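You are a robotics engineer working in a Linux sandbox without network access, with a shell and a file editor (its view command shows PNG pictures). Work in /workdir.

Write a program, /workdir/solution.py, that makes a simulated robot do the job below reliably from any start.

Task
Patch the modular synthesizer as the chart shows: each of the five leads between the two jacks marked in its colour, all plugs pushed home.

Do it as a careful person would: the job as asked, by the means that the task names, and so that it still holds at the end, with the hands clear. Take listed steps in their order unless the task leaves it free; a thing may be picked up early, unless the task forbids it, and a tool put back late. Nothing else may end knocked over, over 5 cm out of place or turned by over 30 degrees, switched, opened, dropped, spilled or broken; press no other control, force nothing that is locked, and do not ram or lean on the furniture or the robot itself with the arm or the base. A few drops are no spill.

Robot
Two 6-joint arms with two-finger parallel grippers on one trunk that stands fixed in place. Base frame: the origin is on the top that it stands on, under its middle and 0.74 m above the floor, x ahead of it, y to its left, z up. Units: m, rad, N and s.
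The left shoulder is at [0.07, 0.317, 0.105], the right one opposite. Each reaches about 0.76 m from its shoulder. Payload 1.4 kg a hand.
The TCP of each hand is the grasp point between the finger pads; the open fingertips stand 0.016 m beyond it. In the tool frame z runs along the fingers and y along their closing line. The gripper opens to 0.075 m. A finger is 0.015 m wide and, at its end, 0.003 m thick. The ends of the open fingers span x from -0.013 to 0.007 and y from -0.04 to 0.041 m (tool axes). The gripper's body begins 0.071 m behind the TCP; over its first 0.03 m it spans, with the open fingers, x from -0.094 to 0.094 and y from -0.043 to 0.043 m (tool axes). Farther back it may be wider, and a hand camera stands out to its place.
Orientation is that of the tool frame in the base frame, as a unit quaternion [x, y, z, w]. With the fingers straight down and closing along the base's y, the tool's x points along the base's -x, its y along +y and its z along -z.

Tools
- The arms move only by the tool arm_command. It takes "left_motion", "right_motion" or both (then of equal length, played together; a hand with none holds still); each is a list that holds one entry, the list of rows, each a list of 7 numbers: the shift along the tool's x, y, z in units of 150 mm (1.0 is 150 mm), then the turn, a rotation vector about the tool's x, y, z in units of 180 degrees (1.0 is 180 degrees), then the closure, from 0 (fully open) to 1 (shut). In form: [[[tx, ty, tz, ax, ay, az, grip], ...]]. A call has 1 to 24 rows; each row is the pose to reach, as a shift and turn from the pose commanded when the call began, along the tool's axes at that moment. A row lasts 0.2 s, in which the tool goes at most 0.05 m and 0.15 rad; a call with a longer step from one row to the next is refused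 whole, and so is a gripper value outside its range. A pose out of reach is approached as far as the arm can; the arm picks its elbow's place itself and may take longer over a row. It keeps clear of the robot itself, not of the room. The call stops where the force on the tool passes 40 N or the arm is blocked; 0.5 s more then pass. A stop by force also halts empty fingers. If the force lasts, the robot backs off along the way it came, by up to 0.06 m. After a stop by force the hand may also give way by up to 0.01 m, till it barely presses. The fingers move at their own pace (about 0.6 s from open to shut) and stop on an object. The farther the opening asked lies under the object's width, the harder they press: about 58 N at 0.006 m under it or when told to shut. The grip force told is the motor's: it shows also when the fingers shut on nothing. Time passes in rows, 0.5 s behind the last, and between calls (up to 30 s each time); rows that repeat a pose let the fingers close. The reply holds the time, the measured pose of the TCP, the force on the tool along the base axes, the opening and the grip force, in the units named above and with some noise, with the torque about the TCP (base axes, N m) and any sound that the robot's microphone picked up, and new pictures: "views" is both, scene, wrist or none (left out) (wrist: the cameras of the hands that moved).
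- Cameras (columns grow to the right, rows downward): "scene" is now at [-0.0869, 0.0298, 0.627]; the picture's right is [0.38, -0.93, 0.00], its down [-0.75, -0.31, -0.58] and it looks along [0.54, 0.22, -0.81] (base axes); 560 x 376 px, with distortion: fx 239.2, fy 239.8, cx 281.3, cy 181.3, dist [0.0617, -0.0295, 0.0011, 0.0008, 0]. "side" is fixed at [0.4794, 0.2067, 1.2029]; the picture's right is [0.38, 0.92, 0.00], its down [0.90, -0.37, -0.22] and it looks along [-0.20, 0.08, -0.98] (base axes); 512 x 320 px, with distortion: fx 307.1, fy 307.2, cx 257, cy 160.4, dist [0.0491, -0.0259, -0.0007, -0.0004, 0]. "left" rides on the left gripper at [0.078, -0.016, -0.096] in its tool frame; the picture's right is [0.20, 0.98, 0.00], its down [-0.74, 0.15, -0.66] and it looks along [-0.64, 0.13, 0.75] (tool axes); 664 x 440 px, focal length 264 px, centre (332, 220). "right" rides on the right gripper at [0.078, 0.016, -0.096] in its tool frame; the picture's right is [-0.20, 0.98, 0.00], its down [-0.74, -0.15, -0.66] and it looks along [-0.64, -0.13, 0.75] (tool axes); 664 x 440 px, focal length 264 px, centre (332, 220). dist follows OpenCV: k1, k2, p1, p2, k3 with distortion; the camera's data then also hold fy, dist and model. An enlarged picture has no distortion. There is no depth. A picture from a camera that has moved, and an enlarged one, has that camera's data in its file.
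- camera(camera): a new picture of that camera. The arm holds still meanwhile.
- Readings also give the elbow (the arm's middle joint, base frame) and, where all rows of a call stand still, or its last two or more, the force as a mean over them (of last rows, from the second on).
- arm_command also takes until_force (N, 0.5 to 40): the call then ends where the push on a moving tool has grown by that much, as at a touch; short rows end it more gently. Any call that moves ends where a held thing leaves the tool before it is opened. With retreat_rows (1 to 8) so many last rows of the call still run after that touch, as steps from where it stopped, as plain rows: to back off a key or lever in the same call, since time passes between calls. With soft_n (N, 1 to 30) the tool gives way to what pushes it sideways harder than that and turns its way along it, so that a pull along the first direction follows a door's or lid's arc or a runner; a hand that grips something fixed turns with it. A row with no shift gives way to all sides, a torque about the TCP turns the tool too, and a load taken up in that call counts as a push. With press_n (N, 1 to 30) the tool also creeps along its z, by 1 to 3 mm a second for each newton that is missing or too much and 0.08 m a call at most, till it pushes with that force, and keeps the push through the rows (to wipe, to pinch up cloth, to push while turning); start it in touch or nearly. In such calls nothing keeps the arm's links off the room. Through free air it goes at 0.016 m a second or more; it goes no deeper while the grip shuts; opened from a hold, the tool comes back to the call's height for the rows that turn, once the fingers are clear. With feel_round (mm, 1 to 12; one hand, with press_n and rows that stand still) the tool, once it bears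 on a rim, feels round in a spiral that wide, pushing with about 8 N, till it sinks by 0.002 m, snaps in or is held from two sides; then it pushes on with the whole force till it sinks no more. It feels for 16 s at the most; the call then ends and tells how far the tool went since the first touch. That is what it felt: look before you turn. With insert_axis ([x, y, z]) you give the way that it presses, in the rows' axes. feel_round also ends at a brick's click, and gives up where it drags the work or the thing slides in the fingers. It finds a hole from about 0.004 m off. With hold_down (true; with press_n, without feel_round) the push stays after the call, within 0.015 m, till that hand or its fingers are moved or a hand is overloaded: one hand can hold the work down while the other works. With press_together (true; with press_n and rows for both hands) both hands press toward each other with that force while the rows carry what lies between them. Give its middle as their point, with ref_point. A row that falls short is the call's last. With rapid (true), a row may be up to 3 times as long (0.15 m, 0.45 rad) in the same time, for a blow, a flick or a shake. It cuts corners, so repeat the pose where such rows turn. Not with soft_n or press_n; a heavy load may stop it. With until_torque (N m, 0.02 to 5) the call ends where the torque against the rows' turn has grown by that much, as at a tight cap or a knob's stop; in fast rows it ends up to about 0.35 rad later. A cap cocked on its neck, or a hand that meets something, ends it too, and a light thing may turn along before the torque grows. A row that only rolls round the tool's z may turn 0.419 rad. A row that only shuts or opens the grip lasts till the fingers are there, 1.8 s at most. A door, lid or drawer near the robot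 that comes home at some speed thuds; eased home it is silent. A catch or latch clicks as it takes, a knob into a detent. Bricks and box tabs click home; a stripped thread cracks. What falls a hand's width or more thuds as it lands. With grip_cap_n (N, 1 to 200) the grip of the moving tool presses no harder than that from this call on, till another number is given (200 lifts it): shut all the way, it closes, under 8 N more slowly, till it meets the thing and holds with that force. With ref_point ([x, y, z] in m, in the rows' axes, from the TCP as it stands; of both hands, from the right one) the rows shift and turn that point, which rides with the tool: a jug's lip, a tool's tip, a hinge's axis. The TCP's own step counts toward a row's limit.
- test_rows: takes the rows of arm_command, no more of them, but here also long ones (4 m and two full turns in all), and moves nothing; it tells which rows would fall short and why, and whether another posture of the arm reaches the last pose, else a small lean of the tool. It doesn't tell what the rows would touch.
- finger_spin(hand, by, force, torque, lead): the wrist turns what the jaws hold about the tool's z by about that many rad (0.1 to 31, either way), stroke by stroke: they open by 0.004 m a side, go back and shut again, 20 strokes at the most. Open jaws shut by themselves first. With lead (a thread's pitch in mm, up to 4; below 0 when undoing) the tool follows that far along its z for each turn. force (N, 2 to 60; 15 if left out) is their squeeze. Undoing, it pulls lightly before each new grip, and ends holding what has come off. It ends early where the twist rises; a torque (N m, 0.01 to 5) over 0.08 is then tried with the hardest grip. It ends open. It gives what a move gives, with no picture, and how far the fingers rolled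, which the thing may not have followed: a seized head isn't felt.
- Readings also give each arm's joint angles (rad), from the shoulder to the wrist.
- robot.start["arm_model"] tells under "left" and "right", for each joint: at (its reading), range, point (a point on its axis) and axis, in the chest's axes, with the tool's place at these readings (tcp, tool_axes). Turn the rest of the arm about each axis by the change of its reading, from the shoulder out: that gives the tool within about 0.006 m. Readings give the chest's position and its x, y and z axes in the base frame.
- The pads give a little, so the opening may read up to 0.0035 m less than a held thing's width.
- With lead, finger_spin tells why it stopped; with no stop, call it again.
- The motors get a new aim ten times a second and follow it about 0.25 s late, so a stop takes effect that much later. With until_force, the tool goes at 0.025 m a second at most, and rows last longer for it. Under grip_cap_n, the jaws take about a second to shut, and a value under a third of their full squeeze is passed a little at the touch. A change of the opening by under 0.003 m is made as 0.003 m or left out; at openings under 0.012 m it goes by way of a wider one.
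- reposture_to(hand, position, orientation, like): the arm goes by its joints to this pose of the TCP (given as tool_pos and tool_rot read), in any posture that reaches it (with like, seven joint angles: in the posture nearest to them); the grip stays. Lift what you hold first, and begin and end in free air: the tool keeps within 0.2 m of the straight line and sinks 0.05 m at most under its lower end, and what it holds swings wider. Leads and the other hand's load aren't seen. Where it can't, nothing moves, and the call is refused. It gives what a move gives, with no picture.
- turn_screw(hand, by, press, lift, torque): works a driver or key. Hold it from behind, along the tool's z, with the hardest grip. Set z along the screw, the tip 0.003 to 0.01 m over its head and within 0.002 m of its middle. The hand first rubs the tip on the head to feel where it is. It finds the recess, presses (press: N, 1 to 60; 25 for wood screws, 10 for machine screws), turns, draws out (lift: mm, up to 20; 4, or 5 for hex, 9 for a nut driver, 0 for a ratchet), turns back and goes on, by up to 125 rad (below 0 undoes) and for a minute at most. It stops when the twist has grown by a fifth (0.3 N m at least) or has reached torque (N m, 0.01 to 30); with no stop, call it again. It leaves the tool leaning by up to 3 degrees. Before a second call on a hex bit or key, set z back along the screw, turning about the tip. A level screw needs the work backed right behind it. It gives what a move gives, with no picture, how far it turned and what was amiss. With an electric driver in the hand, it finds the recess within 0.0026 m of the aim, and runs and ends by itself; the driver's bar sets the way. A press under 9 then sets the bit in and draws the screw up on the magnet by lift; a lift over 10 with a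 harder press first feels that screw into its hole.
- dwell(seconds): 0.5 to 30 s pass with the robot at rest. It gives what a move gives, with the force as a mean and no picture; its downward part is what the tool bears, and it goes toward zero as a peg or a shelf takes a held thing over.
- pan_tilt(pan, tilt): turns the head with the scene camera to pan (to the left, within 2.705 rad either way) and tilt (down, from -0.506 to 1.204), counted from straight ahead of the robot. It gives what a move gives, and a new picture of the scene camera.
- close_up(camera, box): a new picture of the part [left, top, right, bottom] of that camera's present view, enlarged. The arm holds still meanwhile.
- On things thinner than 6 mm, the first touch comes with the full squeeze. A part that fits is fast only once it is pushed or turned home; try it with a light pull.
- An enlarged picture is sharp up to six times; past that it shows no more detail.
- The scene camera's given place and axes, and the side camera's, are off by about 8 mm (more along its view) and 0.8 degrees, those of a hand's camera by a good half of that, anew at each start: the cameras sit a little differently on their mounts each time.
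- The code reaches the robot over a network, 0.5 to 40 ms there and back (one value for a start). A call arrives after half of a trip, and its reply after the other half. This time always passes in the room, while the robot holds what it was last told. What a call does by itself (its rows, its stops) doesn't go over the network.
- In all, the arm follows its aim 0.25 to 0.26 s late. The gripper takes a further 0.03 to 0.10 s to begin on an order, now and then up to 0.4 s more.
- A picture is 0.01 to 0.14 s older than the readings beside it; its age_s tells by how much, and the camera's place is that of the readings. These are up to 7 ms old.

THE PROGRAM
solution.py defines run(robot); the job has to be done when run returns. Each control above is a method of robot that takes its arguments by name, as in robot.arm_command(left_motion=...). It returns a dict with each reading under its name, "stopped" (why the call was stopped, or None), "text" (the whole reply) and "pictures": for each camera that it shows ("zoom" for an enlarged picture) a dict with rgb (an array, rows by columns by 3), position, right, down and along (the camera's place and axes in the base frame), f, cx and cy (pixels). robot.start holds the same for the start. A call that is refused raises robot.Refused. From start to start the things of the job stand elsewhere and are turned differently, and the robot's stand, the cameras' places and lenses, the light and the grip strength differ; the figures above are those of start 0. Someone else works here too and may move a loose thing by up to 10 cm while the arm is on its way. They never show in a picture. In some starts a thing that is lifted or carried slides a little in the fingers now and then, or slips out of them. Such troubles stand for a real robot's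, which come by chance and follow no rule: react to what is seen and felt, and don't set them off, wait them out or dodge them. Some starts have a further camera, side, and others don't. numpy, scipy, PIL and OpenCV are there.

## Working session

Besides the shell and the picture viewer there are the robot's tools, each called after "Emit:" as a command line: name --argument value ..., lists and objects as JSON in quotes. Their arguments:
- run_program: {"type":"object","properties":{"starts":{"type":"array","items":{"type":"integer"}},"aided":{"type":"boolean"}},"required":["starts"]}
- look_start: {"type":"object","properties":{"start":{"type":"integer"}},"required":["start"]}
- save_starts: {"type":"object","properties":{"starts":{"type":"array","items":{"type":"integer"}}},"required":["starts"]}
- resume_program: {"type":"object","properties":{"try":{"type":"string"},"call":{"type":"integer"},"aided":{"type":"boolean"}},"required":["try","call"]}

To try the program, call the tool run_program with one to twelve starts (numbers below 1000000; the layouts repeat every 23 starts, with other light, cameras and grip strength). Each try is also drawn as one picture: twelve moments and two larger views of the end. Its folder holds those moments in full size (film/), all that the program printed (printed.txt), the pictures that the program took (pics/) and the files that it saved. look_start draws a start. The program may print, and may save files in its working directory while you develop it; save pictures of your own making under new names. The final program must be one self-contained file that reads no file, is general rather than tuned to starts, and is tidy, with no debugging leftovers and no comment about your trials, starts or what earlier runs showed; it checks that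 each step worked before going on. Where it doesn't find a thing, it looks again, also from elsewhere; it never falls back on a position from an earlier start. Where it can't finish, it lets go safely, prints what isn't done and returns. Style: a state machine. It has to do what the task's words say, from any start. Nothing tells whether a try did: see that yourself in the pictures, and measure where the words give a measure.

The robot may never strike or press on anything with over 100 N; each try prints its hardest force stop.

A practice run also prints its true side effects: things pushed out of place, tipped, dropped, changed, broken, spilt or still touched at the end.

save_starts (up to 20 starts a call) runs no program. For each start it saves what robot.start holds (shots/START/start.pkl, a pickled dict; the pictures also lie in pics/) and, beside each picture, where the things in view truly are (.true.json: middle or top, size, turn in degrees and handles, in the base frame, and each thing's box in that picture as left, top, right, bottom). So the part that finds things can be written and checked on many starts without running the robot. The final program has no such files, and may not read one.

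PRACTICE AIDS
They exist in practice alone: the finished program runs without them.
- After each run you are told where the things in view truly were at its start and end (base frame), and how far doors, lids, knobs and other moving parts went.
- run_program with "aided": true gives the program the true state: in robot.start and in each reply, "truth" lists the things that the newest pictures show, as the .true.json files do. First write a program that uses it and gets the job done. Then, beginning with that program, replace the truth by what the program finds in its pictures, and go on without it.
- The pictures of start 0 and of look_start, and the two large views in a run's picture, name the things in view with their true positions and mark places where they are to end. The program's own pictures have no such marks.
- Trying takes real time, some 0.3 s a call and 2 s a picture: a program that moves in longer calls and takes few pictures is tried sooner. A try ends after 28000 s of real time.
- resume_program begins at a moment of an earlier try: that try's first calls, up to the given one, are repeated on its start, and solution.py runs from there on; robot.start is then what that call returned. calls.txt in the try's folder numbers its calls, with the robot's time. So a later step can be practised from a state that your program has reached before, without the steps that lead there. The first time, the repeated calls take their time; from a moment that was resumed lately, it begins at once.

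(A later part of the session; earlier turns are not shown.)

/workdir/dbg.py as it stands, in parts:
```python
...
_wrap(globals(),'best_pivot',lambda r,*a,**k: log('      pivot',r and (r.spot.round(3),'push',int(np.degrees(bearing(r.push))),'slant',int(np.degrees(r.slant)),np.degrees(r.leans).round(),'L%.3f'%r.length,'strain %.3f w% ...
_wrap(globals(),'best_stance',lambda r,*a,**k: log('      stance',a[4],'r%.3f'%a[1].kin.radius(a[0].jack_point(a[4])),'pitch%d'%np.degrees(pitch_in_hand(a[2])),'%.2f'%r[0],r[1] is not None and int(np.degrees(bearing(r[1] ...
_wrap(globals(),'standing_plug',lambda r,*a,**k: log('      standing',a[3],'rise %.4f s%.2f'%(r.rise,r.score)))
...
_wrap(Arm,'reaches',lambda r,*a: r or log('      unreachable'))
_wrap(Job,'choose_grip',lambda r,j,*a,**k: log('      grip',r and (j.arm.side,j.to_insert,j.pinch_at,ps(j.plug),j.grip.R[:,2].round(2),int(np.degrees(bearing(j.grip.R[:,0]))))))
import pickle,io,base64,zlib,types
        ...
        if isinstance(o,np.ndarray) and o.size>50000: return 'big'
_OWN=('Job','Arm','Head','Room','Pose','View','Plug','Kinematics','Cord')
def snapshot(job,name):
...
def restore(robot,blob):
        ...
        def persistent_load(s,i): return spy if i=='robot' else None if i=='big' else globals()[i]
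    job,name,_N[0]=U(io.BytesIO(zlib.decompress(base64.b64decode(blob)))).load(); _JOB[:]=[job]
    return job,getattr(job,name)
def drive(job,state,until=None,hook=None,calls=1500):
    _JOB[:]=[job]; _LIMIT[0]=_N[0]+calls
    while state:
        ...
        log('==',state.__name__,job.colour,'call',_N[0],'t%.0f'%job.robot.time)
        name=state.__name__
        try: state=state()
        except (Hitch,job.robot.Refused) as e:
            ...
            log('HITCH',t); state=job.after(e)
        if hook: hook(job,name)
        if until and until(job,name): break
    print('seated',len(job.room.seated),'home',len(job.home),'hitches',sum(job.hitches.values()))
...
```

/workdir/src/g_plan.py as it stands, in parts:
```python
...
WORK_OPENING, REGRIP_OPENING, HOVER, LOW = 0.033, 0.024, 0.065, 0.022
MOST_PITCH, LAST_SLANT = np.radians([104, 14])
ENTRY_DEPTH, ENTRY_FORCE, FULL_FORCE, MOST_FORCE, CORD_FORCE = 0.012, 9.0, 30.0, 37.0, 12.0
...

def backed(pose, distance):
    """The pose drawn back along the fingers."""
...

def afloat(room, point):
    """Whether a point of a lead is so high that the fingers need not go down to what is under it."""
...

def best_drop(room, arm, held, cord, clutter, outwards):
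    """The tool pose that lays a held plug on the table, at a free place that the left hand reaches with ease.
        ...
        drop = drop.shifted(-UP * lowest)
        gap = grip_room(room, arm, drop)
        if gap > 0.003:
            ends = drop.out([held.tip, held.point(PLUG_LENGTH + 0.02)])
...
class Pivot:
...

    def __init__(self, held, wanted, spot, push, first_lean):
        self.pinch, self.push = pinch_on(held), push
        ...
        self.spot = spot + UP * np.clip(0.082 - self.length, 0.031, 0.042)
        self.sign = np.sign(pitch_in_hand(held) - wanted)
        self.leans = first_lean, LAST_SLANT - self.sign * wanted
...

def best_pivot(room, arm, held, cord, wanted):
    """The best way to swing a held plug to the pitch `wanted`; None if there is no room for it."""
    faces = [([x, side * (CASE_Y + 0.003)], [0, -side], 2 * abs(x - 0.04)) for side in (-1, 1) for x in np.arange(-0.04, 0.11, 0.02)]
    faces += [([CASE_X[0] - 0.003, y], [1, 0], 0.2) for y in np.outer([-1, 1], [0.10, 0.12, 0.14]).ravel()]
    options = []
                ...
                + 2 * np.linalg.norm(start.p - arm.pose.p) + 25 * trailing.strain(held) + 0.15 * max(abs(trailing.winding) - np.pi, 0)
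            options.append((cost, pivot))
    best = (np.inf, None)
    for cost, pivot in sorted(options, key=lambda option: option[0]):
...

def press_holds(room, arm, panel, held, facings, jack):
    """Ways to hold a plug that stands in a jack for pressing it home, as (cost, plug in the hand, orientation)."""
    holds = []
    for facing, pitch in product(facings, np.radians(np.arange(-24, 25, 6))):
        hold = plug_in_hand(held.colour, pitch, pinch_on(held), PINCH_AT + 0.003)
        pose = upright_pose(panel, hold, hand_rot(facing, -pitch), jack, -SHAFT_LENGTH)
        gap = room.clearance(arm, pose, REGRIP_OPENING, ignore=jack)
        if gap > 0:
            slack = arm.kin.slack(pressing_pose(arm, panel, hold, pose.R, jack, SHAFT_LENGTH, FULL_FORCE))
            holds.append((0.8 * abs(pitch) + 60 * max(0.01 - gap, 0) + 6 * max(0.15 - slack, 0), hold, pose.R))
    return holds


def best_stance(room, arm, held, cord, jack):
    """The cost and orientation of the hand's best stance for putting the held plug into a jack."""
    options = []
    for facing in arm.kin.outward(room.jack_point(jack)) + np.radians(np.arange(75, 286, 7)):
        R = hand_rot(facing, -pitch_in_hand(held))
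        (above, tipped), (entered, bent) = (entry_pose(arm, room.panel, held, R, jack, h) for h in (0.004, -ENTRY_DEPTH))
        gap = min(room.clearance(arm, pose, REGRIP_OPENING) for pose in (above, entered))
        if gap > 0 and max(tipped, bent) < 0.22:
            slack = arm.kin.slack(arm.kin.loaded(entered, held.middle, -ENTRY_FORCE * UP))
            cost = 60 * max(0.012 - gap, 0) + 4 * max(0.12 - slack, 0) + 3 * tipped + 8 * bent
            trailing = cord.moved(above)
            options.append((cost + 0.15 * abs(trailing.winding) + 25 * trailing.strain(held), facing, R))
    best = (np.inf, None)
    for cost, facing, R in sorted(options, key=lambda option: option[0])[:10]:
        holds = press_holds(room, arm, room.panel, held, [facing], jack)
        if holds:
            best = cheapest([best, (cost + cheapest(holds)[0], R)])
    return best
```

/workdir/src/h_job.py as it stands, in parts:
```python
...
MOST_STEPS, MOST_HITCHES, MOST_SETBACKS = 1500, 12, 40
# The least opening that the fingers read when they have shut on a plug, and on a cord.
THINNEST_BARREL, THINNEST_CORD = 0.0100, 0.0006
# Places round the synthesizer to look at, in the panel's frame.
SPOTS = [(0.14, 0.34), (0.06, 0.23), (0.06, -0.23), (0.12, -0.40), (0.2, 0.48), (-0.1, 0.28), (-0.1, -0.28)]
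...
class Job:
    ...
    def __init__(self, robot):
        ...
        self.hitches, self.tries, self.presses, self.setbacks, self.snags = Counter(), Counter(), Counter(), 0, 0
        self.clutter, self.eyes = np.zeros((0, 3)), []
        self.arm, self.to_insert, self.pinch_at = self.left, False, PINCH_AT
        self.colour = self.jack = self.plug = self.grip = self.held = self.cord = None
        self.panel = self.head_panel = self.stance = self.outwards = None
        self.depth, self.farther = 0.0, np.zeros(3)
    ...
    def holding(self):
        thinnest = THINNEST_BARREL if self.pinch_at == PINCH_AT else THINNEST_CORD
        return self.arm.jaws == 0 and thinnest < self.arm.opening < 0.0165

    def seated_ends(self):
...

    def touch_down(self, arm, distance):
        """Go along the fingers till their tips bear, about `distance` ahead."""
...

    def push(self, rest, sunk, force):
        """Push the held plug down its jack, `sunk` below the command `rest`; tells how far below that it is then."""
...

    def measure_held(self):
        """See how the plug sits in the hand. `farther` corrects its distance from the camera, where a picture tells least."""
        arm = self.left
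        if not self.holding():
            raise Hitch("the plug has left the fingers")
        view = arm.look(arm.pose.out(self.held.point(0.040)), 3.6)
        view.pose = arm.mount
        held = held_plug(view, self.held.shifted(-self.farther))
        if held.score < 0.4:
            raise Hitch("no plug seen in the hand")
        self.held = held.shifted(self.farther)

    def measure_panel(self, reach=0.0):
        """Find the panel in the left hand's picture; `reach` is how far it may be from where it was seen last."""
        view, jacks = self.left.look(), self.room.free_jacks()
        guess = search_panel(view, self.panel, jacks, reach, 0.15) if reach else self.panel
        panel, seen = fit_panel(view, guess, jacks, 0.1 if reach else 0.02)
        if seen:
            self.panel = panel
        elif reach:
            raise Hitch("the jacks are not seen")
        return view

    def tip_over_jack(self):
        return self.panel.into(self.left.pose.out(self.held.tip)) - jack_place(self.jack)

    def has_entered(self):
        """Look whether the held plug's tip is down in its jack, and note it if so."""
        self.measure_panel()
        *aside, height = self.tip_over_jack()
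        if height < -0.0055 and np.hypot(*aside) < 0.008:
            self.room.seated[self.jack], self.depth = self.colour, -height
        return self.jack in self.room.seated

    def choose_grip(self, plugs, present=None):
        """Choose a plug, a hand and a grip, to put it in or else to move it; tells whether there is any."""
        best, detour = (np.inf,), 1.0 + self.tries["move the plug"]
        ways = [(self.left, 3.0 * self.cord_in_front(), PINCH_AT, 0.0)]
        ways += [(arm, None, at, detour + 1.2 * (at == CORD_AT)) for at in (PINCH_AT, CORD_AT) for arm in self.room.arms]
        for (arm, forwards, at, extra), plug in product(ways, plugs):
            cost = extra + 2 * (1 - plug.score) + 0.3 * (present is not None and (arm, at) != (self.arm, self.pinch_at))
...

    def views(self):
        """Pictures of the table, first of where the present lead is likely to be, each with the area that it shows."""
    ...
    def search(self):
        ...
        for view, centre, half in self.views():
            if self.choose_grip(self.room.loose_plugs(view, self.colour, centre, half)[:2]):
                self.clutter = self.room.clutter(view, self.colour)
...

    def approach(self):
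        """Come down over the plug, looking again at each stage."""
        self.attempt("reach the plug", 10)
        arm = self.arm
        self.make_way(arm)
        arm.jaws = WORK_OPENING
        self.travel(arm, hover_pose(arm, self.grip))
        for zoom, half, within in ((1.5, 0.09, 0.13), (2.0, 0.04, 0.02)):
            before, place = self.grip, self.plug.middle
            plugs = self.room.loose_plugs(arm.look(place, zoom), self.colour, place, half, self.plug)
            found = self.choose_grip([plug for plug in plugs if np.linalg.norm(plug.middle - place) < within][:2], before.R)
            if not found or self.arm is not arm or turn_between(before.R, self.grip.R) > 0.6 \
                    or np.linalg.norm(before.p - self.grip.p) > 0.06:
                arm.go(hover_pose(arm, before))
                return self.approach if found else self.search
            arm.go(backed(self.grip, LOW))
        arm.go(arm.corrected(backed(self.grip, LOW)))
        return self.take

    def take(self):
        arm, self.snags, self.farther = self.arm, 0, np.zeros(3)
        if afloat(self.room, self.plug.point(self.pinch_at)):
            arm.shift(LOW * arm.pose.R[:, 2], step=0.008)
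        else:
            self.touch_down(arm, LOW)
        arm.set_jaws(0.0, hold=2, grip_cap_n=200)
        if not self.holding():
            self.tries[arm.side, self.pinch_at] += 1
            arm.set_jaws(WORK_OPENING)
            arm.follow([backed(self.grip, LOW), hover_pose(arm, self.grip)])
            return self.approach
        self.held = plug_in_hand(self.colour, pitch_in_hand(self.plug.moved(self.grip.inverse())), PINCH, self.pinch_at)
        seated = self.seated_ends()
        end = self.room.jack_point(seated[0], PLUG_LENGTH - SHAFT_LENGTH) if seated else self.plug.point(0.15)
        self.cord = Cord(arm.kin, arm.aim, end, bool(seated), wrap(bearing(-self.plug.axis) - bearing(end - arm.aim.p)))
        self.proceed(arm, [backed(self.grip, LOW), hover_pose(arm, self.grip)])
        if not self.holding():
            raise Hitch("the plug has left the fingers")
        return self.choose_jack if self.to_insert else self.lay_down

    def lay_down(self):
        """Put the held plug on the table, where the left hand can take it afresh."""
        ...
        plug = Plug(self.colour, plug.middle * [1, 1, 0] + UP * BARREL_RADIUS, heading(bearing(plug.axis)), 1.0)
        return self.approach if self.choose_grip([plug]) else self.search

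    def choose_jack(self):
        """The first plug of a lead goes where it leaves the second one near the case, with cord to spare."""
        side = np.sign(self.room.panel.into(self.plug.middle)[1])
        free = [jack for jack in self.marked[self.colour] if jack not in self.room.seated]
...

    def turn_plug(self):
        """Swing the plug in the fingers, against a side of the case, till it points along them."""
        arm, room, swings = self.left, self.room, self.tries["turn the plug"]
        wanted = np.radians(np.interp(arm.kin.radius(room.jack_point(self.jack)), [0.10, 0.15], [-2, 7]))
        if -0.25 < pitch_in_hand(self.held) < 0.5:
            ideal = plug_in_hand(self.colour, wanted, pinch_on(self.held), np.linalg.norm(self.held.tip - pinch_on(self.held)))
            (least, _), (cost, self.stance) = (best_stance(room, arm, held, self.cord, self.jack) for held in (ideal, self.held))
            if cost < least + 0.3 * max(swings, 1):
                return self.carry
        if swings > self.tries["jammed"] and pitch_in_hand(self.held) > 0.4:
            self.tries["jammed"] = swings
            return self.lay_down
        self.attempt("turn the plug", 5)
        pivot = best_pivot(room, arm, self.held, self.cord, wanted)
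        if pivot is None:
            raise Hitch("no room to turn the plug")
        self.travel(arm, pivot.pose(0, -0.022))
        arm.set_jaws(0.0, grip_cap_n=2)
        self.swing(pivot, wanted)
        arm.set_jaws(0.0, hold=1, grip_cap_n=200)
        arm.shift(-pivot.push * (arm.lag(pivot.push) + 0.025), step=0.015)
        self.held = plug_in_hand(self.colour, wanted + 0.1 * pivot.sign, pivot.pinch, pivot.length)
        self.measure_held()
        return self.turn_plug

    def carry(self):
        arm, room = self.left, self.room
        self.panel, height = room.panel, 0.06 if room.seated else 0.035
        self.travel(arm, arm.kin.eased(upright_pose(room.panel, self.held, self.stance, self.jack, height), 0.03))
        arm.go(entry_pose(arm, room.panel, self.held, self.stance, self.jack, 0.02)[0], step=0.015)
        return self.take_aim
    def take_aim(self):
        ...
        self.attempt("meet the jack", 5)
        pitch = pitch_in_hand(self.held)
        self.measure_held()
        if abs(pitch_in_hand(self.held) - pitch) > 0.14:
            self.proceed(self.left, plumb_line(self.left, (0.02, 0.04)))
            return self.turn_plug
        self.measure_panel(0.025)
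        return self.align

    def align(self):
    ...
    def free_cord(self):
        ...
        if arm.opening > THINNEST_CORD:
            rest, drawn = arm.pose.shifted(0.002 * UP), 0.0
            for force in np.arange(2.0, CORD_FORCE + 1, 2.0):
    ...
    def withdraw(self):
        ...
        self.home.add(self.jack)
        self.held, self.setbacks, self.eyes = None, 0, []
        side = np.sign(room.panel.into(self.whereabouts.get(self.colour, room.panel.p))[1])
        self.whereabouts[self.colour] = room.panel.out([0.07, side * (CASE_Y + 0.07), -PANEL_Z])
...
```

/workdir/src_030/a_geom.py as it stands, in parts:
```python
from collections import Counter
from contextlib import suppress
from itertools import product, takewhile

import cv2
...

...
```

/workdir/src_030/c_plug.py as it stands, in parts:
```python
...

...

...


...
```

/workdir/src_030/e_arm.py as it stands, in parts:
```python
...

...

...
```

```bash
cd /workdir && python3 - <<'E'
import re
def sub(f,a,b,n=1):
    s=open(f).read(); assert s.count(a)>=1,(f,a); 
    assert n==0 or s.count(a)==n,(f,a,s.count(a))
    open(f,'w').write(s.replace(a,b))
def cut(f,a,b,new):
    s=open(f).read(); i=s.index(a); j=s.index(b,i); open(f,'w').write(s[:i]+new+s[j:])
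open('ed.py','w').write('''def sub(f,a,b,n=1):
    f='/workdir/src/'+f+'.py' if '.' not in f else f
    s=open(f).read(); assert s.count(a)>=1,(f,a)
    assert n==0 or s.count(a)==n,(f,a,s.count(a))
    open(f,'w').write(s.replace(a,b))
def cut(f,a,b,new):
    f='/workdir/src/'+f+'.py' if '.' not in f else f
    s=open(f).read(); i=s.index(a); j=s.index(b,i) if b else len(s); open(f,'w').write(s[:i]+new+s[j:])
''')
exec(open('ed.py').read())
# kinematics never returns None
sub('e_arm','"""The joint angles for a tool pose, limits not applied; None if it is too far."""','"""The joint angles for a tool pose, limits not applied; the arm is stretched towards one that is too far."""')
sub('e_arm','''        a, b, d = np.hypot(*self.upper), np.hypot(*self.fore), np.hypot(*reach)
        if not abs(a - b) < d < a + b - 0.001:
            return None
''','''        a, b = np.hypot(*self.upper), np.hypot(*self.fore)
        d = np.clip(np.hypot(*reach), abs(a - b) + 0.001, a + b - 0.001)
        reach = d * unit(reach)
''')
sub('e_arm','''        q = self.joints(pose)
        if q is None:
            return -1.0
        slack = min((q - self.range[:, 0]).min(), (self.range[:, 1] - q).min())
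        if slack < -0.2:
            return float(slack)
        centres, (shoulder, elbow) = pose.out(self.guard[:, :3]), self.links(q)[:2]
''','''        q = self.joints(pose)
        slack = min((q - self.range[:, 0]).min(), (self.range[:, 1] - q).min())
        if slack < -0.2:
            return float(slack)
        centres, (shoulder, elbow, _, wrist) = pose.out(self.guard[:, :3]), self.links(q)
        if np.linalg.norm(wrist - pose.out(self.wrist)) > 1e-4:
            return -1.0
''')
sub('e_arm','''        q = self.joints(pose)
        if q is None:
            return pose
''','''        q = self.joints(pose)
''')
sub('e_arm','''    `aim` is the commanded tool pose and `pose` the measured one; `snapped` is set when a plug is heard to snap home.
''','''    `aim` is the commanded tool pose and `pose` the measured one; `snapped` is set when a plug is heard to snap home.
    `pinch` is where the pads meet, as the camera sees it.
''')
sub('e_arm','self.aim, self.jaws, self.snapped = self.pose, FULL_OPENING, False','self.aim, self.jaws, self.snapped, self.pinch = self.pose, FULL_OPENING, False, PINCH')
sub('c_plug','''# Where the pads hold a plug, in the tool frame, and how far behind its tip: by the barrel, or by the cord.
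PINCH, PINCH_AT, CORD_AT = np.array([-0.003, 0.0, 0.011]), 0.051, 0.088
FINGERTIP = 0.016
''','''# Where the pads hold a plug, in the tool frame, and how far behind its tip: by the barrel, the cord or the shaft.
PINCH, FINGERTIP = np.array([-0.003, 0.0, 0.011]), 0.016
PINCH_AT, CORD_AT, SHAFT_AT = 0.051, 0.088, 0.016
RADIUS_AT = {PINCH_AT: BARREL_RADIUS, CORD_AT: 0.0022, SHAFT_AT: 0.0032}
''')
sub('c_plug','''def standing_plug(''','''def litter_round(view, plug):
    """Places round a plug, at its height, where the picture shows parts of leads other than this plug."""
    places = plug.middle + grid(*[np.arange(-0.07, 0.07, 0.002)] * 2).reshape(-1, 3)
    pixels, scale = view.project(places), view.f / view.pose.into(plug.middle)[2]
    own = np.any([rod_distance(pixels, *view.project([plug.point(a), plug.point(b)])) < radius * scale
                  for a, b, radius in ((0.0, 0.102, 0.005), (0.034, 0.062, 0.0095))], axis=0)
    return places[(view.sample(sum(colour_maps(view).values()), pixels[None])[0] > 0.6) & view.inside(pixels) & ~own]


def standing_plug(''')
# room
sub('f_room','''        `held` is a plug in the tool frame. With `touching`, the fingertips may rest on the table or the panel.
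        """
        q = arm.kin.joints(pose)
        if q is None or arm.kin.slack(pose) < 0:
            return -1.0
        _, elbow, fore, wrist = arm.kin.links(q)
''','''        `held` is a plug in the tool frame. With `touching`, the fingertips may rest on the table or the panel,
        and brush a side of the case.
        """
        if arm.kin.slack(pose) < 0:
            return -1.0
        _, elbow, fore, wrist = arm.kin.links(arm.kin.joints(pose))
''')
sub('f_room','else self.case_distance(points[:8])\n','else self.case_distance(points[:8]) + BRUSH\n')
sub('f_room','KNOB_ROW, CORD_ZONE, CORD_LENGTH = 0.078, 0.13, 0.36','KNOB_ROW, CORD_ZONE, CORD_LENGTH, BRUSH = 0.078, 0.13, 0.36, 0.005')
sub('f_room','''    def cord_distance(''','''    def intrusion(self, plug):
        """How far, and which way, a plug that lies beside the case seems to be inside it."""
        if self.level_at(plug.middle):
            return np.zeros(3)
        ends = np.array([plug.point(SHAFT_LENGTH), plug.point(0.062)])
        normal = unit([(self.case_distance(plug.middle + step) - self.case_distance(plug.middle - step)) * (step[2] == 0)
                       for step in 0.001 * np.eye(3)])
        return -normal * max(BARREL_RADIUS - self.case_distance(ends).min(), 0)

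    def cord_distance(''')
# grips
cut('g_plan','def afloat(','def best_drop(','''class Grip:
    """How the hand of `arm` takes a plug, `at` a distance behind its tip; `gaps` are those to the two open pads.

    With `to_insert`, the plug is to be swung along the fingers and put in; otherwise it is only to be moved.
    """

    def __init__(self, arm, plug, at, gaps, to_insert, pose=None):
        self.arm, self.plug, self.at, self.gaps, self.to_insert, self.pose = arm, plug, at, gaps, to_insert, pose
        self.point, self.radius = plug.point(at), RADIUS_AT[at]
        self.opening = 2 * self.radius + sum(gaps)

    def afloat(self, room):
        """Whether the lead hangs so high there that the fingers need not go down to what is under it."""
        return self.point[2] - room.level_at(self.point) > (0.022 if abs(self.plug.axis[2]) > 0.35 else 0.04)

    def places(self, room, rots):
        """For each orientation, the tool's place with the lead between the pads and, unless it is afloat, the fingertips down."""
        places = self.point - rots @ (self.arm.pinch + [0, (self.gaps[0] - self.gaps[1]) / 2, 0])
        if self.afloat(room):
            return places + 0.004 * rots[:, :, 2]
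        corners = [(x, y * (self.radius + 0.001), FINGERTIP) for x in (-0.011, 0.005) for y in (-1, 1)]
        sunk = max(room.level_at(self.point), self.point[2] - 0.011) - places[:, 2] - (rots[:, 2] @ np.transpose(corners)).min(axis=1)
        return places - (sunk / np.maximum(-rots[:, 2, 2], 0.5))[:, None] * rots[:, :, 2]

    def litter_cost(self, litter, rots):
        """The cost of other leads' parts that lie under the fingers or between them."""
        x, y = (rots[:, :, k] @ (litter - self.point).T for k in (0, 1))
        low, high = self.radius + np.array(self.gaps) + 0.004
        return np.minimum(0.06 * np.sum((np.abs(x) < 0.012) & (y > -high) & (y < low), axis=1), 4.0)


def pad_gaps(at):
    """The ways to open the fingers round a part of a lead, each with its cost: wide, narrow, or close on one side."""
    wide = WORK_OPENING / 2 - RADIUS_AT[at]
    return [((wide, wide), 0.0), ((0.005, 0.005), 0.4), ((0.0015, 0.009), 0.7), ((0.009, 0.0015), 0.7)]


def hover_pose(arm, pose):
    """From where a grip's pose is approached: back along the fingers, tipped as far as the reach demands."""
    return arm.kin.eased(backed(pose, HOVER)) or backed(pose, LOW)


def grip_room(room, arm, pose, opening):
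    """The least gap on the way down to a grip's pose."""
    if arm.kin.slack(pose) < 0.04 or arm.kin.slack(backed(pose, LOW)) < 0.02:
        return -1.0
    gap = room.clearance(arm, pose, opening, touching=True)
    if gap < 0:
        return gap
    return min(gap, *(room.clearance(arm, *stage, touching=True) for stage in
                      ((pose, 0.004), (backed(pose, LOW), opening), (hover_pose(arm, pose), opening))))


GRIP_ROTS = np.array([exp_rot(heading(facing) * roll) @ hand_rot(facing, lean)
                      for facing in np.radians(np.arange(0, 360, 8)) for lean in np.radians(np.arange(-40, 31, 8))
                      for roll in np.radians(np.arange(-32, 33, 8))])


def best_grip(room, grip, forwards=0.0, present=None, shunned=(), litter=(), limit=np.inf):
    """The cost and tool pose of the best way to make a grip, if there is one that costs less than `limit`.

    `forwards` is the cost of having the tip of a plug to insert on the camera's side. The hand's orientation
    stays near the `present` one and away from those `shunned`, and the fingers keep off the `litter`.
    """
    arm, axis = grip.arm, grip.plug.axis
    rots = exp_rot(UP * bearing(axis)) @ GRIP_ROTS
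    x, y, z = (axis @ rots).T
    skew, pitch, roll = np.abs(np.arcsin(np.clip(y, -1, 1))), np.arctan2(x, z), np.abs(np.arcsin(rots[:, 2, 1]))
    end_on = np.abs(rots @ unit(backed(Pose(PINCH, np.eye(3)), -2 * LOW).p - arm.mount.p) @ axis)
    costs = 1.0 * skew + 2.5 * skew ** 2 + (0.4 if grip.afloat(room) else 1.0) * (1.2 * roll + 2 * roll ** 2) \\
        + 0.3 * np.abs(np.arcsin(rots[:, 2, 0])) + 12 * np.maximum(end_on - 0.87, 0) + np.where(skew > 0.55, np.inf, 0)
    if grip.to_insert:
        costs += 0.6 * np.maximum(np.abs(pitch) - 1.25, 0) + 0.2 * (pitch < -0.2) + forwards * (pitch > 0.4) \\
            + np.where(np.abs(pitch) > MOST_PITCH, np.inf, 0)
    if present is not None:
        costs += 0.3 * turn_between(rots, present)
    for R in shunned:
        costs += 0.5 * (turn_between(rots, R) < 0.4)
    rots, costs = rots[costs < limit], costs[costs < limit]
    if len(litter):
        costs += grip.litter_cost(litter, rots)
    places, (spheres, radii) = grip.places(room, rots), hand_spheres(arm, Pose(0 * UP, np.eye(3)), grip.opening)
    points = places[:, None] + np.swapaxes(rots @ spheres.T, 1, 2)
    gaps = (np.minimum(room.distance(points), room.case_distance(points) + BRUSH * (radii < 0.006)) - radii)
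    gaps = gaps[:, 8 * bool(room.level_at(grip.point)):].min(axis=1)
    bounds, best = costs + np.where(gaps > 0, tightness(gaps), np.inf), (limit, None)
    for k in np.argsort(bounds):
        if bounds[k] >= best[0]:
            break
        pose = Pose(places[k], rots[k])
        gap = grip_room(room, arm, pose, grip.opening)
        if gap > 0:
            best = cheapest([best, (costs[k] + tightness(gap) + 2 * max(0.12 - arm.kin.slack(backed(pose, LOW)), 0), pose)])
    return best


''')
sub('g_plan','''def backed(pose''','''def tightness(gap):
    """The cost of coming near to things."""
    return 40 * np.maximum(0.015 - gap, 0)


def backed(pose''')
sub('g_plan','gap = grip_room(room, arm, drop)\n        if gap > 0.003:','gap = grip_room(room, arm, drop, WORK_OPENING) - BRUSH\n        if gap > 0.003:')
sub('a_geom','    return float(np.arccos(np.clip((np.sum(a * b) - 1) / 2, -1, 1)))','    return np.arccos(np.clip((np.sum(a * b, axis=(-2, -1)) - 1) / 2, -1, 1))')
# pivots
sub('g_plan','''def best_pivot(room, arm, held, cord, wanted):
    """The best way to swing a held plug to the pitch `wanted`; None if there is no room for it."""''','''def best_pivot(room, arm, held, cord, wanted, clutter, shunned):
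    """The best way to swing a held plug to the pitch `wanted`, off the `shunned` spots; None if there is no room for it."""''')
sub('g_plan','''[1, 0], 0.2) for y in np.outer([-1, 1], [0.10, 0.12, 0.14]).ravel()]''','''[1, 0], 0.8 - 0.5 * cord.fixed) for y in np.outer([-1, 1], [0.10, 0.12, 0.135]).ravel()]''')
sub('g_plan','''            options.append((cost, pivot))
''','''            cost += 0.5 * sum(np.linalg.norm((spot - pivot.spot)[:2]) < 0.03 for spot in shunned)
            cost += 0.6 * np.any(np.linalg.norm((clutter - pivot.spot + 0.02 * pivot.push)[:, :2], axis=1) < 0.03)
            options.append((cost, pivot))
''')
# stances
cut('g_plan','def press_holds(',None,'''def press_holds(room, arm, panel, held, facings, jack):
    """Ways to hold a plug that stands in a jack for pressing it home, as (cost, plug in the hand, orientation).

    `panel` is where the arm reckons the panel to be.
    """
    holds = []
    for facing, pitch in product(facings, np.radians(np.arange(-24, 25, 4))):
        hold = plug_in_hand(held.colour, pitch, pinch_on(held), PINCH_AT + 0.003)
        pose = upright_pose(panel, hold, hand_rot(facing, -pitch), jack, -SHAFT_LENGTH)
        gap = room.as_seen(panel).clearance(arm, pose, REGRIP_OPENING, ignore=jack, reach=-0.1)
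        if gap > 0:
            slack = min(arm.kin.slack(pressing_pose(arm, panel, hold, pose.R, jack, SHAFT_LENGTH, FULL_FORCE)),
                        arm.kin.slack(pose.shifted((SHAFT_LENGTH - ENTRY_DEPTH) * UP)) + 0.05)
            cost = 0.8 * abs(pitch) + 60 * max(0.01 - gap, 0) + 6 * max(0.15 - slack, 0) + 20 * max(0.02 - slack, 0)
            holds.append((cost, hold, pose.R))
    return holds


def best_stance(room, arm, panel, held, cord, jack):
    """The cost and orientation of the hand's best stance for putting the held plug into a jack of the panel."""
    options = []
    for facing in arm.kin.outward(room.jack_point(jack)) + np.radians(np.arange(75, 286, 7)):
        R = hand_rot(facing, -pitch_in_hand(held))
        (above, tipped), (entered, bent) = (entry_pose(arm, panel, held, R, jack, h) for h in (0.004, -ENTRY_DEPTH))
        gap = min(room.as_seen(panel).clearance(arm, pose, REGRIP_OPENING) for pose in (above, entered))
        if gap > 0 and max(tipped, bent) < MOST_TIPPED:
            slack = arm.kin.slack(arm.kin.loaded(entered, held.middle, -ENTRY_FORCE * UP))
            cost = 60 * max(0.012 - gap, 0) + 4 * max(0.12 - slack, 0) + 3 * tipped + 8 * bent
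            trailing = cord.moved(above)
            options.append((cost + 0.15 * abs(trailing.winding) + 25 * trailing.strain(held), facing, R))
    best = (np.inf, None)
    for cost, facing, R in sorted(options, key=lambda option: option[0])[:10]:
        holds = press_holds(room, arm, panel, held, [facing], jack) if cost < best[0] else []
        if holds:
            best = cheapest([best, (cost + cheapest(holds)[0], R)])
    return best
''')
sub('g_plan','MOST_PITCH, LAST_SLANT = np.radians([104, 14])','MOST_PITCH, LAST_SLANT, MOST_TIPPED = np.radians([104, 14, 13])')
sub('f_room','def clearance(self, arm, pose, opening, held=None, touching=False, ignore=None):','def clearance(self, arm, pose, opening, held=None, touching=False, ignore=None, reach=0.0):')
sub('f_room','''negative if it can't take the pose.
''','''negative if its slack is less than `reach`.
''')
sub('f_room','        if arm.kin.slack(pose) < 0:\n','        if arm.kin.slack(pose) < reach:\n')
sub('f_room','''    def jack_point(self''','''    def as_seen(self, panel):
        """The room, with the synthesizer and the chart moved to where a hand sees the panel."""
        room = copy(self)
        room.panel, room.chart = panel, panel * self.panel.inverse() * self.chart
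        return room

    def jack_point(self''')
sub('a_geom','from contextlib import suppress\n','from contextlib import suppress\nfrom copy import copy\n')
E
```

```text
(no output)
```

```bash
cd /workdir && python3 - <<'E'
exec(open('ed.py').read())
sub('g_plan','(y > -high) & (y < low)','(y > -low) & (y < high)')
sub('g_plan','rots @ (self.arm.pinch + [0,','rots @ (PINCH + [0,')
sub('g_plan','''    def litter_cost(''','''    def command(self):
        """The tool pose, set off by as much as the camera sees the pads off their place."""
        return self.pose.shifted(self.pose.R @ (PINCH - self.arm.pinch))

    def renewed(self, room, plug):
        """The same grip on the plug as it is seen now."""
        grip = Grip(self.arm, plug, self.at, self.gaps, self.to_insert)
        grip.pose = Pose(grip.places(room, self.pose.R[None])[0], self.pose.R)
        return grip

    def is_near(self, other):
        return self.arm is other.arm and turn_between(self.pose.R, other.pose.R) < 0.6 \\
            and np.linalg.norm(self.pose.p - other.pose.p) < 0.06

    def litter_cost(''')
sub('c_plug','''def litter_round(view, plug):
    """Places round a plug, at its height, where the picture shows parts of leads other than this plug."""''','''def litter_round(view, plug, colours):
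    """Places round a plug, at its height, where the picture shows other parts of leads of these colours."""''')
sub('c_plug','''    return places[(view.sample(sum(colour_maps(view).values()), pixels[None])[0] > 0.6) & view.inside(pixels) & ~own]''','''    member = view.sample(sum(colour_maps(view)[colour] for colour in colours), pixels[None])[0]
    return places[(member > 0.6) & view.inside(pixels) & ~own]''')
sub('f_room','0.012 + 0.025 * plug.axis[2] ** 2','0.022 + 0.015 * plug.axis[2] ** 2')
J='h_job'
sub(J,'''# The least opening that the fingers read when they have shut on a plug, and on a cord.
THINNEST_BARREL, THINNEST_CORD = 0.0100, 0.0006
''','''# The least opening that the fingers read when they have shut on each part of a lead.
THINNEST = {PINCH_AT: 0.0100, CORD_AT: 0.0006, SHAFT_AT: 0.0024}
# A plug that lies farther out than this may swing off the table when its lead is taken by the other end.
BRINK = 0.37
''')
sub(J,'''        self.clutter, self.eyes = np.zeros((0, 3)), []
        self.arm, self.to_insert, self.pinch_at = self.left, False, PINCH_AT
        self.colour = self.jack = self.plug = self.grip = self.held = self.cord = None
''','''        self.clutter, self.eyes, self.shunned_rots, self.shunned_spots = np.zeros((0, 3)), [], [], []
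        self.arm, self.pinch_at = self.left, PINCH_AT
        self.colour = self.jack = self.grip = self.held = self.cord = None
''')
sub(J,'''        thinnest = THINNEST_BARREL if self.pinch_at == PINCH_AT else THINNEST_CORD
        return self.arm.jaws == 0 and thinnest < self.arm.opening < 0.0165
''','''        return self.arm.jaws == 0 and THINNEST[self.pinch_at] < self.arm.opening < 0.0165
''')
cut(J,'    def touch_down(','    def push(','''    def pinch(self, grip, steps):
        """From just above a grip, go along the fingers till their tips bear, at most `steps` beyond it, and shut them."""
        arm, ahead = grip.arm, grip.arm.pose.R[:, 2]
        arm.shift(ahead * (LOW + 0.004 * bool(steps)), step=0.008)
        for _ in range(steps):
            if arm.lag(ahead) > 0.0045:
                break
            arm.shift(ahead * 0.003)
        if steps or arm.lag(ahead) > 0.0045:
            preload = 0.0025 + (grip.opening / 2 - grip.radius) * abs(arm.pose.R[2, 1])
            arm.shift(ahead * (preload - arm.lag(ahead)))
        self.pinch_at = grip.at
        arm.set_jaws(0.0, hold=2, grip_cap_n=200)

    def meet_case(self, pivot, wanted):
        """Push the lightly held plug on till its tip is felt or seen to bear on the case; tells the swing from there."""
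        arm, pitch = self.left, pitch_in_hand(self.held)
        arm.go(pivot.pose(0, 0.003), step=0.008)
        for _ in range(4):
            with suppress(Hitch):
                self.measure_held()
            if arm.lag(pivot.push) > 0.005 or pivot.sign * (pitch - pitch_in_hand(self.held)) > 0.12:
                break
            arm.shift(pivot.push * 0.009, step=0.005)
        ahead = (arm.pose.out(self.held.tip) - pivot.spot) @ pivot.push
        return Pivot(self.held, wanted, (pivot.spot + ahead * pivot.push) * [1, 1, 0], pivot.push, pivot.leans[0], pivot.sign)

    def swing(self, pivot, wanted):
        """Push the lightly held plug through its swing, as far as it goes with ease."""
        arm, beyond = self.left, 0.004
        for shares in ((0.1, 0.2, 0.3), (0.4, 0.5), (0.6, 0.7), (0.8, 0.9), (1.0,)):
            self.held = plug_in_hand(self.colour, wanted + 0.1 * pivot.sign, pivot.pinch, pivot.length)
            if shares[0] > 0.1 and arm.lag(pivot.push) > STUCK_LAG:
                return
            arm.follow([pivot.pose(share, beyond) for share in shares], step=0.007, turn=0.06)
        expected = self.held
        for _ in range(3):
            self.measure_held()
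            short = pivot.sign * (pitch_in_hand(self.held) - wanted)
            if short < 0.06 or arm.lag(pivot.push) > STUCK_LAG + 0.004 * (short < 0.3):
                return
            arm.shift(pivot.push * min(short * pivot.length, 0.012), step=0.005)
            self.held = expected

''')
cut(J,'    def measure_held(','    def tip_over_jack(','''    def measure_held(self):
        """See how the plug sits in the hand; where a cord or a shadow hides it, it is taken to sit as it did just before.

        `farther` corrects its distance from the camera, where a picture tells least.
        """
        arm = self.left
        if not self.holding():
            raise Hitch("the plug has left the fingers")
        view = arm.look(arm.pose.out(self.held.point(0.040)), 3.6)
        view.pose = arm.mount
        held = held_plug(view, self.held.shifted(-self.farther))
        if self.held.score > 0.6 and held.score < (0.4 if held.axis @ self.held.axis > 0.85 else 0.7):
            self.held.score -= 0.1
        elif held.score < 0.4:
            raise Hitch("no plug seen in the hand")
        else:
            self.held = held.shifted(self.farther)
            if held.score > 0.8:
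                arm.pinch = arm.pinch + 0.5 * (pinch_on(held) - arm.pinch) * [0, 1, 0]

    def measure_panel(self, reach=0.0):
        """Find the panel in the left hand's picture; `reach` is how far it may be from where it was seen last."""
        view, jacks = self.left.look(), self.room.free_jacks()
        guess = search_panel(view, self.panel, jacks, reach, 0.15) if reach else self.panel
        panel, seen = fit_panel(view, guess, jacks, 0.1 if reach else 0.02)
        if seen:
            self.panel = panel
        elif reach:
            raise Hitch("the jacks are not seen")
        return view

    def room_near(self, arm, place):
        """The room as a hand sees it, if the case is near a place and in its sight."""
        room, jacks = self.room, self.room.free_jacks()
        if room.case_distance(place) > 0.06:
            return room
        view = arm.look()
        panel, seen = fit_panel(view, search_panel(view, room.panel, jacks, 0.02, 0.05), jacks, 0.04)
        return room.as_seen(panel) if len(seen) > 3 and np.linalg.norm(panel.into(place) - room.panel.into(place)) < 0.028 else room

''')
cut(J,'    def choose_grip(','    def views(','''    def choose_grip(self, plugs, room, view=None):
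        """Choose a plug, a hand and a grip, to put it in or else to move it; tells whether there is any.

        With the `view` from over the present grip, the choice heeds what lies round the plug and stays near that grip.
        """
        best, detour, present = (np.inf, None), 1.0 + self.tries["move the plug"], view and self.grip
        colours = [colour for colour in ORDER if colour != self.colour or not self.seated_ends()]
        ways = [(self.left, PINCH_AT, True, 0.0)]
        ways += [(arm, at, False, detour + 1.2 * (at != PINCH_AT)) for at in RADIUS_AT for arm in room.arms]
        for plug in plugs:
            around = room.as_seen(room.panel.shifted(room.intrusion(plug)))
            litter = litter_round(view, plug, colours) if view else ()
            risk = 2 * (1 - plug.score) + 3 * any(other.middle[0] > max(plug.middle[0], BRINK) for other in plugs)
            for arm, at, to_insert, extra in ways:
                for gaps, narrow in pad_gaps(at):
                    grip = Grip(arm, plug, at, gaps, to_insert)
                    cost = risk + extra + narrow + 0.6 * self.tries[arm.side, at]
                    cost += 0.3 * bool(present and (arm, at) != (present.arm, present.at))
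                    if cost < best[0]:
                        effort, grip.pose = best_grip(around, grip, 3.0 * self.cord_in_front(),
                                                      present.pose.R if present and arm is present.arm else None,
                                                      self.shunned_rots, litter, best[0] - cost)
                        best = (cost + effort, grip) if grip.pose else best
        if best[1]:
            self.grip, self.whereabouts[self.colour] = best[1], best[1].plug.middle
        return bool(best[1])

    def choose_cord(self, cords):
        """Choose a grip on one of these caught cords, another at each try, and the way to draw it; tells whether there is any."""
        panel, turn = self.room.panel, self.presses[self.jack] - 1
        for k in range(turn, turn + len(cords)):
            point, way, side = cords[k % len(cords)]
            lead = Plug(None, point + (CORD_AT - BARREL_MIDDLE) * way, way).moved(panel)
            self.grip = Grip(self.left, lead, CORD_AT, pad_gaps(CORD_AT)[0][0], False)
            _, self.grip.pose = best_grip(self.room, self.grip, present=self.left.pose.R)
            if self.grip.pose:
                self.outwards = panel.R @ unit((side + 0.3 * way) * [1, 1, 0] + 0.6 * UP)
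                return True
        return False

''')
sub(J,'self.colour, centre, half)[:2]):','self.colour, centre, half)[:2], self.room):')
cut(J,'    def approach(','    def lay_down(','''    def approach(self):
        """Come over the plug, and choose the grip anew by what the hand sees there."""
        self.attempt("reach the plug", 10)
        before, place = self.grip, self.grip.plug.middle
        arm = self.arm = before.arm
        self.make_way(arm)
        arm.jaws = WORK_OPENING
        self.travel(arm, hover_pose(arm, before.pose))
        view = arm.look(place, 1.5)
        plugs = self.room.loose_plugs(view, self.colour, place, 0.09, before.plug)[:2]
        if not (plugs and self.choose_grip(plugs, self.room_near(arm, plugs[0].middle), view)):
            self.shunned_rots.append(before.pose.R)
            return self.search
        return self.close_in if self.grip.is_near(before) else self.approach

    def close_in(self):
        """Come down to just over the plug, and look once more."""
        arm, plug = self.arm, self.grip.plug
        arm.jaws = self.grip.opening
        arm.go(backed(self.grip.command(), LOW))
        plugs = self.room.loose_plugs(arm.look(plug.middle, 2.0), self.colour, plug.middle, 0.04, plug)
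        misses = [np.linalg.norm(seen.middle - plug.middle) + 0.02 * np.linalg.norm(seen.axis - plug.axis) for seen in plugs]
        if plugs and min(misses) < 0.02:
            self.grip = self.grip.renewed(self.room, plugs[np.argmin(misses)])
        elif plugs and plugs[0].score > plug.score - 0.1 and self.choose_grip(plugs[:1], self.room):
            arm.go(hover_pose(arm, arm.aim.shifted(LOW * arm.aim.R[:, 2])))
            return self.approach
        arm.go(backed(self.grip.command(), LOW))
        arm.go(arm.corrected(backed(self.grip.command(), LOW)))
        return self.take

    def take(self):
        arm, grip, self.snags, self.farther = self.arm, self.grip, 0, np.zeros(3)
        way_up = [backed(grip.command(), LOW), hover_pose(arm, grip.command())]
        self.pinch(grip, min(2 * self.tries[arm.side, grip.at], 4) if grip.afloat(self.room) else 5)
        if not self.holding():
            self.tries[arm.side, grip.at] += 1
            self.shunned_rots.append(grip.pose.R)
            arm.set_jaws(max(grip.opening, arm.opening + 0.006))
            arm.follow(way_up)
            return self.approach
        self.held = plug_in_hand(self.colour, pitch_in_hand(grip.plug.moved(grip.pose.inverse())), arm.pinch, grip.at)
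        seated, self.shunned_rots = self.seated_ends(), []
        end = self.room.jack_point(seated[0], PLUG_LENGTH - SHAFT_LENGTH) if seated else grip.plug.point(0.15)
        self.cord = Cord(arm.kin, arm.aim, end, bool(seated), wrap(bearing(-grip.plug.axis) - bearing(end - arm.aim.p)))
        self.proceed(arm, way_up)
        if not self.holding():
            raise Hitch("the plug has left the fingers")
        return self.choose_jack if grip.to_insert else self.lay_down

''')
sub(J,'self.choose_grip([plug]) else','self.choose_grip([plug], self.room) else')
sub(J,'self.room.panel.into(self.plug.middle)[1]','self.room.panel.into(self.grip.plug.middle)[1]')
cut(J,'    def turn_plug(','    def carry(','''    def turn_plug(self):
        """Swing the plug in the fingers, against a side of the case, till it points along them."""
        arm, room, swings = self.left, self.room, self.tries["turn the plug"]
        inwards = -heading(arm.kin.outward(room.jack_point(self.jack)))
        panel = self.panel if self.tries["meet the jack"] else room.panel.shifted(0.008 * inwards)
        wanted = np.radians(np.interp(arm.kin.radius(panel.out(jack_place(self.jack))), [0.09, 0.145], [0, 7]))
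        if -0.25 < pitch_in_hand(self.held) < 0.5:
            ideal = plug_in_hand(self.colour, wanted, pinch_on(self.held), np.linalg.norm(self.held.tip - pinch_on(self.held)))
            cost, self.stance = best_stance(room, arm, panel, self.held, self.cord, self.jack)
            if cost < best_stance(room, arm, panel, ideal, self.cord, self.jack)[0] + 0.4 * (swings + 1):
                return self.carry
        if swings > self.tries["jammed"] and pitch_in_hand(self.held) > 0.4:
            self.tries["jammed"] = swings
            return self.lay_down
        self.attempt("turn the plug", 5)
        pivot = best_pivot(room, arm, self.held, self.cord, wanted, self.clutter, self.shunned_spots)
        if pivot is None:
            raise Hitch("no room to turn the plug")
        self.travel(arm, pivot.pose(0, -0.022))
        arm.set_jaws(0.0, grip_cap_n=2)
        with suppress(Hitch):
            self.swing(self.meet_case(pivot, wanted), wanted)
        arm.set_jaws(0.0, hold=1, grip_cap_n=200)
        arm.shift(-pivot.push * (arm.lag(pivot.push) + 0.025), step=0.015)
        self.measure_held()
        if pitch_in_hand(self.held) < -0.25:
            self.shunned_spots.append(pivot.spot)
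        return self.turn_plug

''')
sub(J,'''        pitch = pitch_in_hand(self.held)
        self.measure_held()
        if abs(pitch_in_hand(self.held) - pitch) > 0.14:
            self.proceed(self.left, plumb_line(self.left, (0.02, 0.04)))
            return self.turn_plug
        self.measure_panel(0.025)
        return self.align
''','''        arm, pitch = self.left, pitch_in_hand(self.held)
        self.measure_held()
        self.measure_panel(0.025)
        tipped = max(entry_pose(arm, self.panel, self.held, self.stance, self.jack, h)[1] for h in (0.004, -ENTRY_DEPTH))
        if abs(pitch_in_hand(self.held) - pitch) > 0.14 or tipped > MOST_TIPPED:
            self.proceed(arm, plumb_line(arm, (0.02, 0.04)))
            return self.turn_plug
        return self.align
''')
cut(J,'        self.travel(arm, hover_pose(arm, self.grip))\n        self.panel = self.room.panel','            rest, drawn','''        self.travel(arm, hover_pose(arm, self.grip.pose))
        self.panel = self.room.panel
        self.measure_panel(0.025)
        low = backed(self.panel * self.room.panel.inverse() * self.grip.command(), LOW)
        arm.go(arm.corrected(low), step=0.015)
        arm.go(arm.corrected(low))
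        self.pinch(self.grip, 4)
        if self.holding():
''')
sub(J,'''        self.held, self.setbacks, self.eyes = None, 0, []
''','''        self.held, self.setbacks, self.eyes, self.shunned_spots = None, 0, [], []
''')
sub('g_plan','''    def __init__(self, held, wanted, spot, push, first_lean):''','''    def __init__(self, held, wanted, spot, push, first_lean, sign=None):''')
sub('g_plan','self.sign = np.sign(pitch_in_hand(held) - wanted)','self.sign = sign or np.sign(pitch_in_hand(held) - wanted)')
# debug hooks
sub('dbg.py',"r and (j.arm.side,j.to_insert,j.pinch_at,ps(j.plug),j.grip.R[:,2].round(2),int(np.degrees(bearing(j.grip.R[:,0]))))))","r and (j.grip.arm.side,j.grip.to_insert,j.grip.at,np.round(np.array(j.grip.gaps)*1e3).tolist(),ps(j.grip.plug),j.grip.pose.R[:,2].round(2),int(np.degrees(bearing(j.grip.pose.R[:,0]))),'pin%.1f'%(j.grip.arm.pinch[1]*1e3))))")
sub('dbg.py',"a[4],'r%.3f'%a[1].kin.radius(a[0].jack_point(a[4])),'pitch%d'%np.degrees(pitch_in_hand(a[2]))","a[5],'r%.3f'%a[1].kin.radius(a[2].out(jack_place(a[5]))),'pitch%d'%np.degrees(pitch_in_hand(a[3]))")
sub('dbg.py',"'Kinematics','Cord')","'Kinematics','Cord','Grip')")
sub('dbg.py',"_JOB[:]=[job]\n    return job,","_JOB[:]=[job]\n    for a in job.room.arms: a.__dict__.setdefault('pinch',PINCH)\n    for k in ('shunned_rots','shunned_spots'): job.__dict__.setdefault(k,[])\n    return job,")
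sub('dbg.py',"        name=state.__name__\n","        name=state.__name__; t0=__import__('time').process_time()\n")
sub('dbg.py',"        if hook: hook(job,name)\n","        t0=__import__('time').process_time()-t0\n        if t0>4: log('      cpu %.0f'%t0)\n        if hook: hook(job,name)\n")
open('dbg.py','a').write("""_wrap(Job,'meet_case',lambda r,j,p,w: log('      wall %.1f slant %d'%((r.spot-p.spot)@p.push*1e3,np.degrees(r.slant))))
_wrap(Job,'room_near',lambda r,j,a,p: r is j.room or log('      drift',((j.room.panel.into(p)-r.panel.into(p))*1e3).round(0)))
""")
E
./build.sh full && cat > t27.py <<'E'
exec(open('dev.py').read())
from pic import table
def job_of(run,call):
    j=snap(run,call)
    for a in j.room.arms: a.__dict__.setdefault('pinch',PINCH)
    j.shunned_rots=[]; j.shunned_spots=[]; return j
def show(j,t0): g=j.grip; print('   ->',g.arm.side,g.to_insert,g.at,np.round(np.array(g.gaps)*1e3),ps(g.plug),g.pose.R[:,2].round(2),int(np.degrees(bearing(g.pose.R[:,0]))),'%.1fs'%(time.time()-t0))
if __name__=='__main__':
  for run,call,pc in (('030_start6',142,146),('030_start1',867,873),('030_start4',1389,1395),('030_start11',674,687),('030_start10',80,81),('030_start8',1364,1370),('030_start4',846,847),('030_start11',1448,1449),('030_start6',721,731),('030_start9',222,0),('030_start11',4,5)):
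    try: j=job_of(run,call)
    except Exception as e: print(run,call,'no snap'); continue
    k,f=next((k,f) for k,f in table(run) if k>=(pc or call+1)); v=V(f); near=hasattr(j,'plug') and pc-call>3 and call not in (1364,721)
    c=j.plug.middle if near else v.on_plane(v.c,Pose(0*UP,np.eye(3)))
    plugs=j.room.loose_plugs(v,j.colour,c,0.09 if near else 0.3)[:2]; print(run,call,j.colour,[ps(p) for p in plugs])
    if near: j.grip=Grip(j.arm,j.plug,j.pinch_at,(0,0),True,j.grip)
    t0=time.time()
    if j.choose_grip(plugs,j.room,v if near else None): show(j,t0)
    else: print('   none %.1fs'%(time.time()-t0))
E
python3 t27.py
```

```text
030_start6 142 yellow ['yellow [0.23   0.0092 0.014 ] tilt84 dir-52 pitch98.8 s0.67']
   -> right False 0.016 [13. 13.] yellow [0.23   0.0092 0.014 ] tilt84 dir-52 pitch98.8 s0.67 [ 0.  0. -1.] -52 0.1s
030_start1 867 blue ['blue [ 0.3376 -0.0337  0.0089] tilt86 dir96 pitch-122.8 s0.78']
   -> left True 0.051 [9. 2.] blue [ 0.3376 -0.0337  0.0089] tilt86 dir96 pitch-122.8 s0.78 [ 0.  0. -1.] 96 0.1s
030_start4 1389 blue ['blue [ 0.2091 -0.0192  0.0117] tilt86 dir-40 pitch94.4 s0.97', 'blue [ 0.1971 -0.0353  0.0119] tilt88 dir-54 pitch92.9 s0.93']
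   -> left True 0.051 [9. 2.] blue [ 0.1971 -0.0353  0.0119] tilt88 dir-54 pitch92.9 s0.93 [ 0.17 -0.21 -0.96] 129 0.1s
030_start11 674 blue ['blue [ 0.4346 -0.0633  0.0087] tilt86 dir65 pitch97.3 s0.58']
   -> left True 0.051 [9. 2.] blue [ 0.4346 -0.0633  0.0087] tilt86 dir65 pitch97.3 s0.58 [ 0.19  0.06 -0.98] -117 0.1s
030_start10 80 yellow ['yellow [0.3076 0.0609 0.0089] tilt80 dir1 pitch99.9 s0.87']
   -> left True 0.051 [9. 2.] yellow [0.3076 0.0609 0.0089] tilt80 dir1 pitch99.9 s0.87 [ 0.16  0.4  -0.9 ] 173 0.1s
030_start8 1364 red ['red [0.2142 0.5073 0.0041] tilt79 dir157 pitch-101.3 s1.00']
   -> left True 0.051 [10. 10.] red [0.2142 0.5073 0.0041] tilt79 dir157 pitch-101.3 s1.00 [ 0.   -0.31 -0.95] -24 0.0s
030_start4 846 purple ['purple [0.1894 0.0429 0.0095] tilt78 dir-27 pitch102.5 s0.99']
   -> left True 0.051 [9. 2.] purple [0.1894 0.0429 0.0095] tilt78 dir-27 pitch102.5 s0.99 [-0.28  0.32 -0.9 ] 152 0.1s
030_start11 1448 purple ['purple [0.1486 0.2527 0.006 ] tilt90 dir-86 pitch90.0 s0.58', 'purple [0.1374 0.1625 0.0353] tilt43 dir-59 pitch154.3 s0.52']
   -> left True 0.051 [10. 10.] purple [0.1374 0.1625 0.0353] tilt43 dir-59 pitch154.3 s0.52 [ 0.49 -0.21 -0.85] 156 0.8s
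030_start6 721 green ['green [0.2268 0.455  0.044 ] tilt35 dir33 pitch149.5 s0.98']
   -> left True 0.051 [10. 10.] green [0.2268 0.455  0.044 ] tilt35 dir33 pitch149.5 s0.98 [ 0.13  0.15 -0.98] -85 0.1s
030_start9 222 no snap
030_start11 4 yellow ['yellow [ 0.2804 -0.1305  0.0068] tilt88 dir57 pitch93.6 s0.90', 'yellow [ 0.2444 -0.1104  0.0099] tilt78 dir52 pitch108.2 s0.74']
   -> left True 0.051 [10. 10.] yellow [ 0.2804 -0.1305  0.0068] tilt88 dir57 pitch93.6 s0.90 [-0.07 -0.12 -0.99] 57 0.0s
```

```bash
cd /workdir && cat > exp/short.py <<'E'
def run(robot):
    job=Job(Spy(robot)); drive(job,job.survey,hook=peek,until=lambda j,n: sum(j.hitches.values())>=3 or len(j.home)>=3 or _N[0]>330,calls=500)
E
./build.sh short
```

```text
(no output)
```

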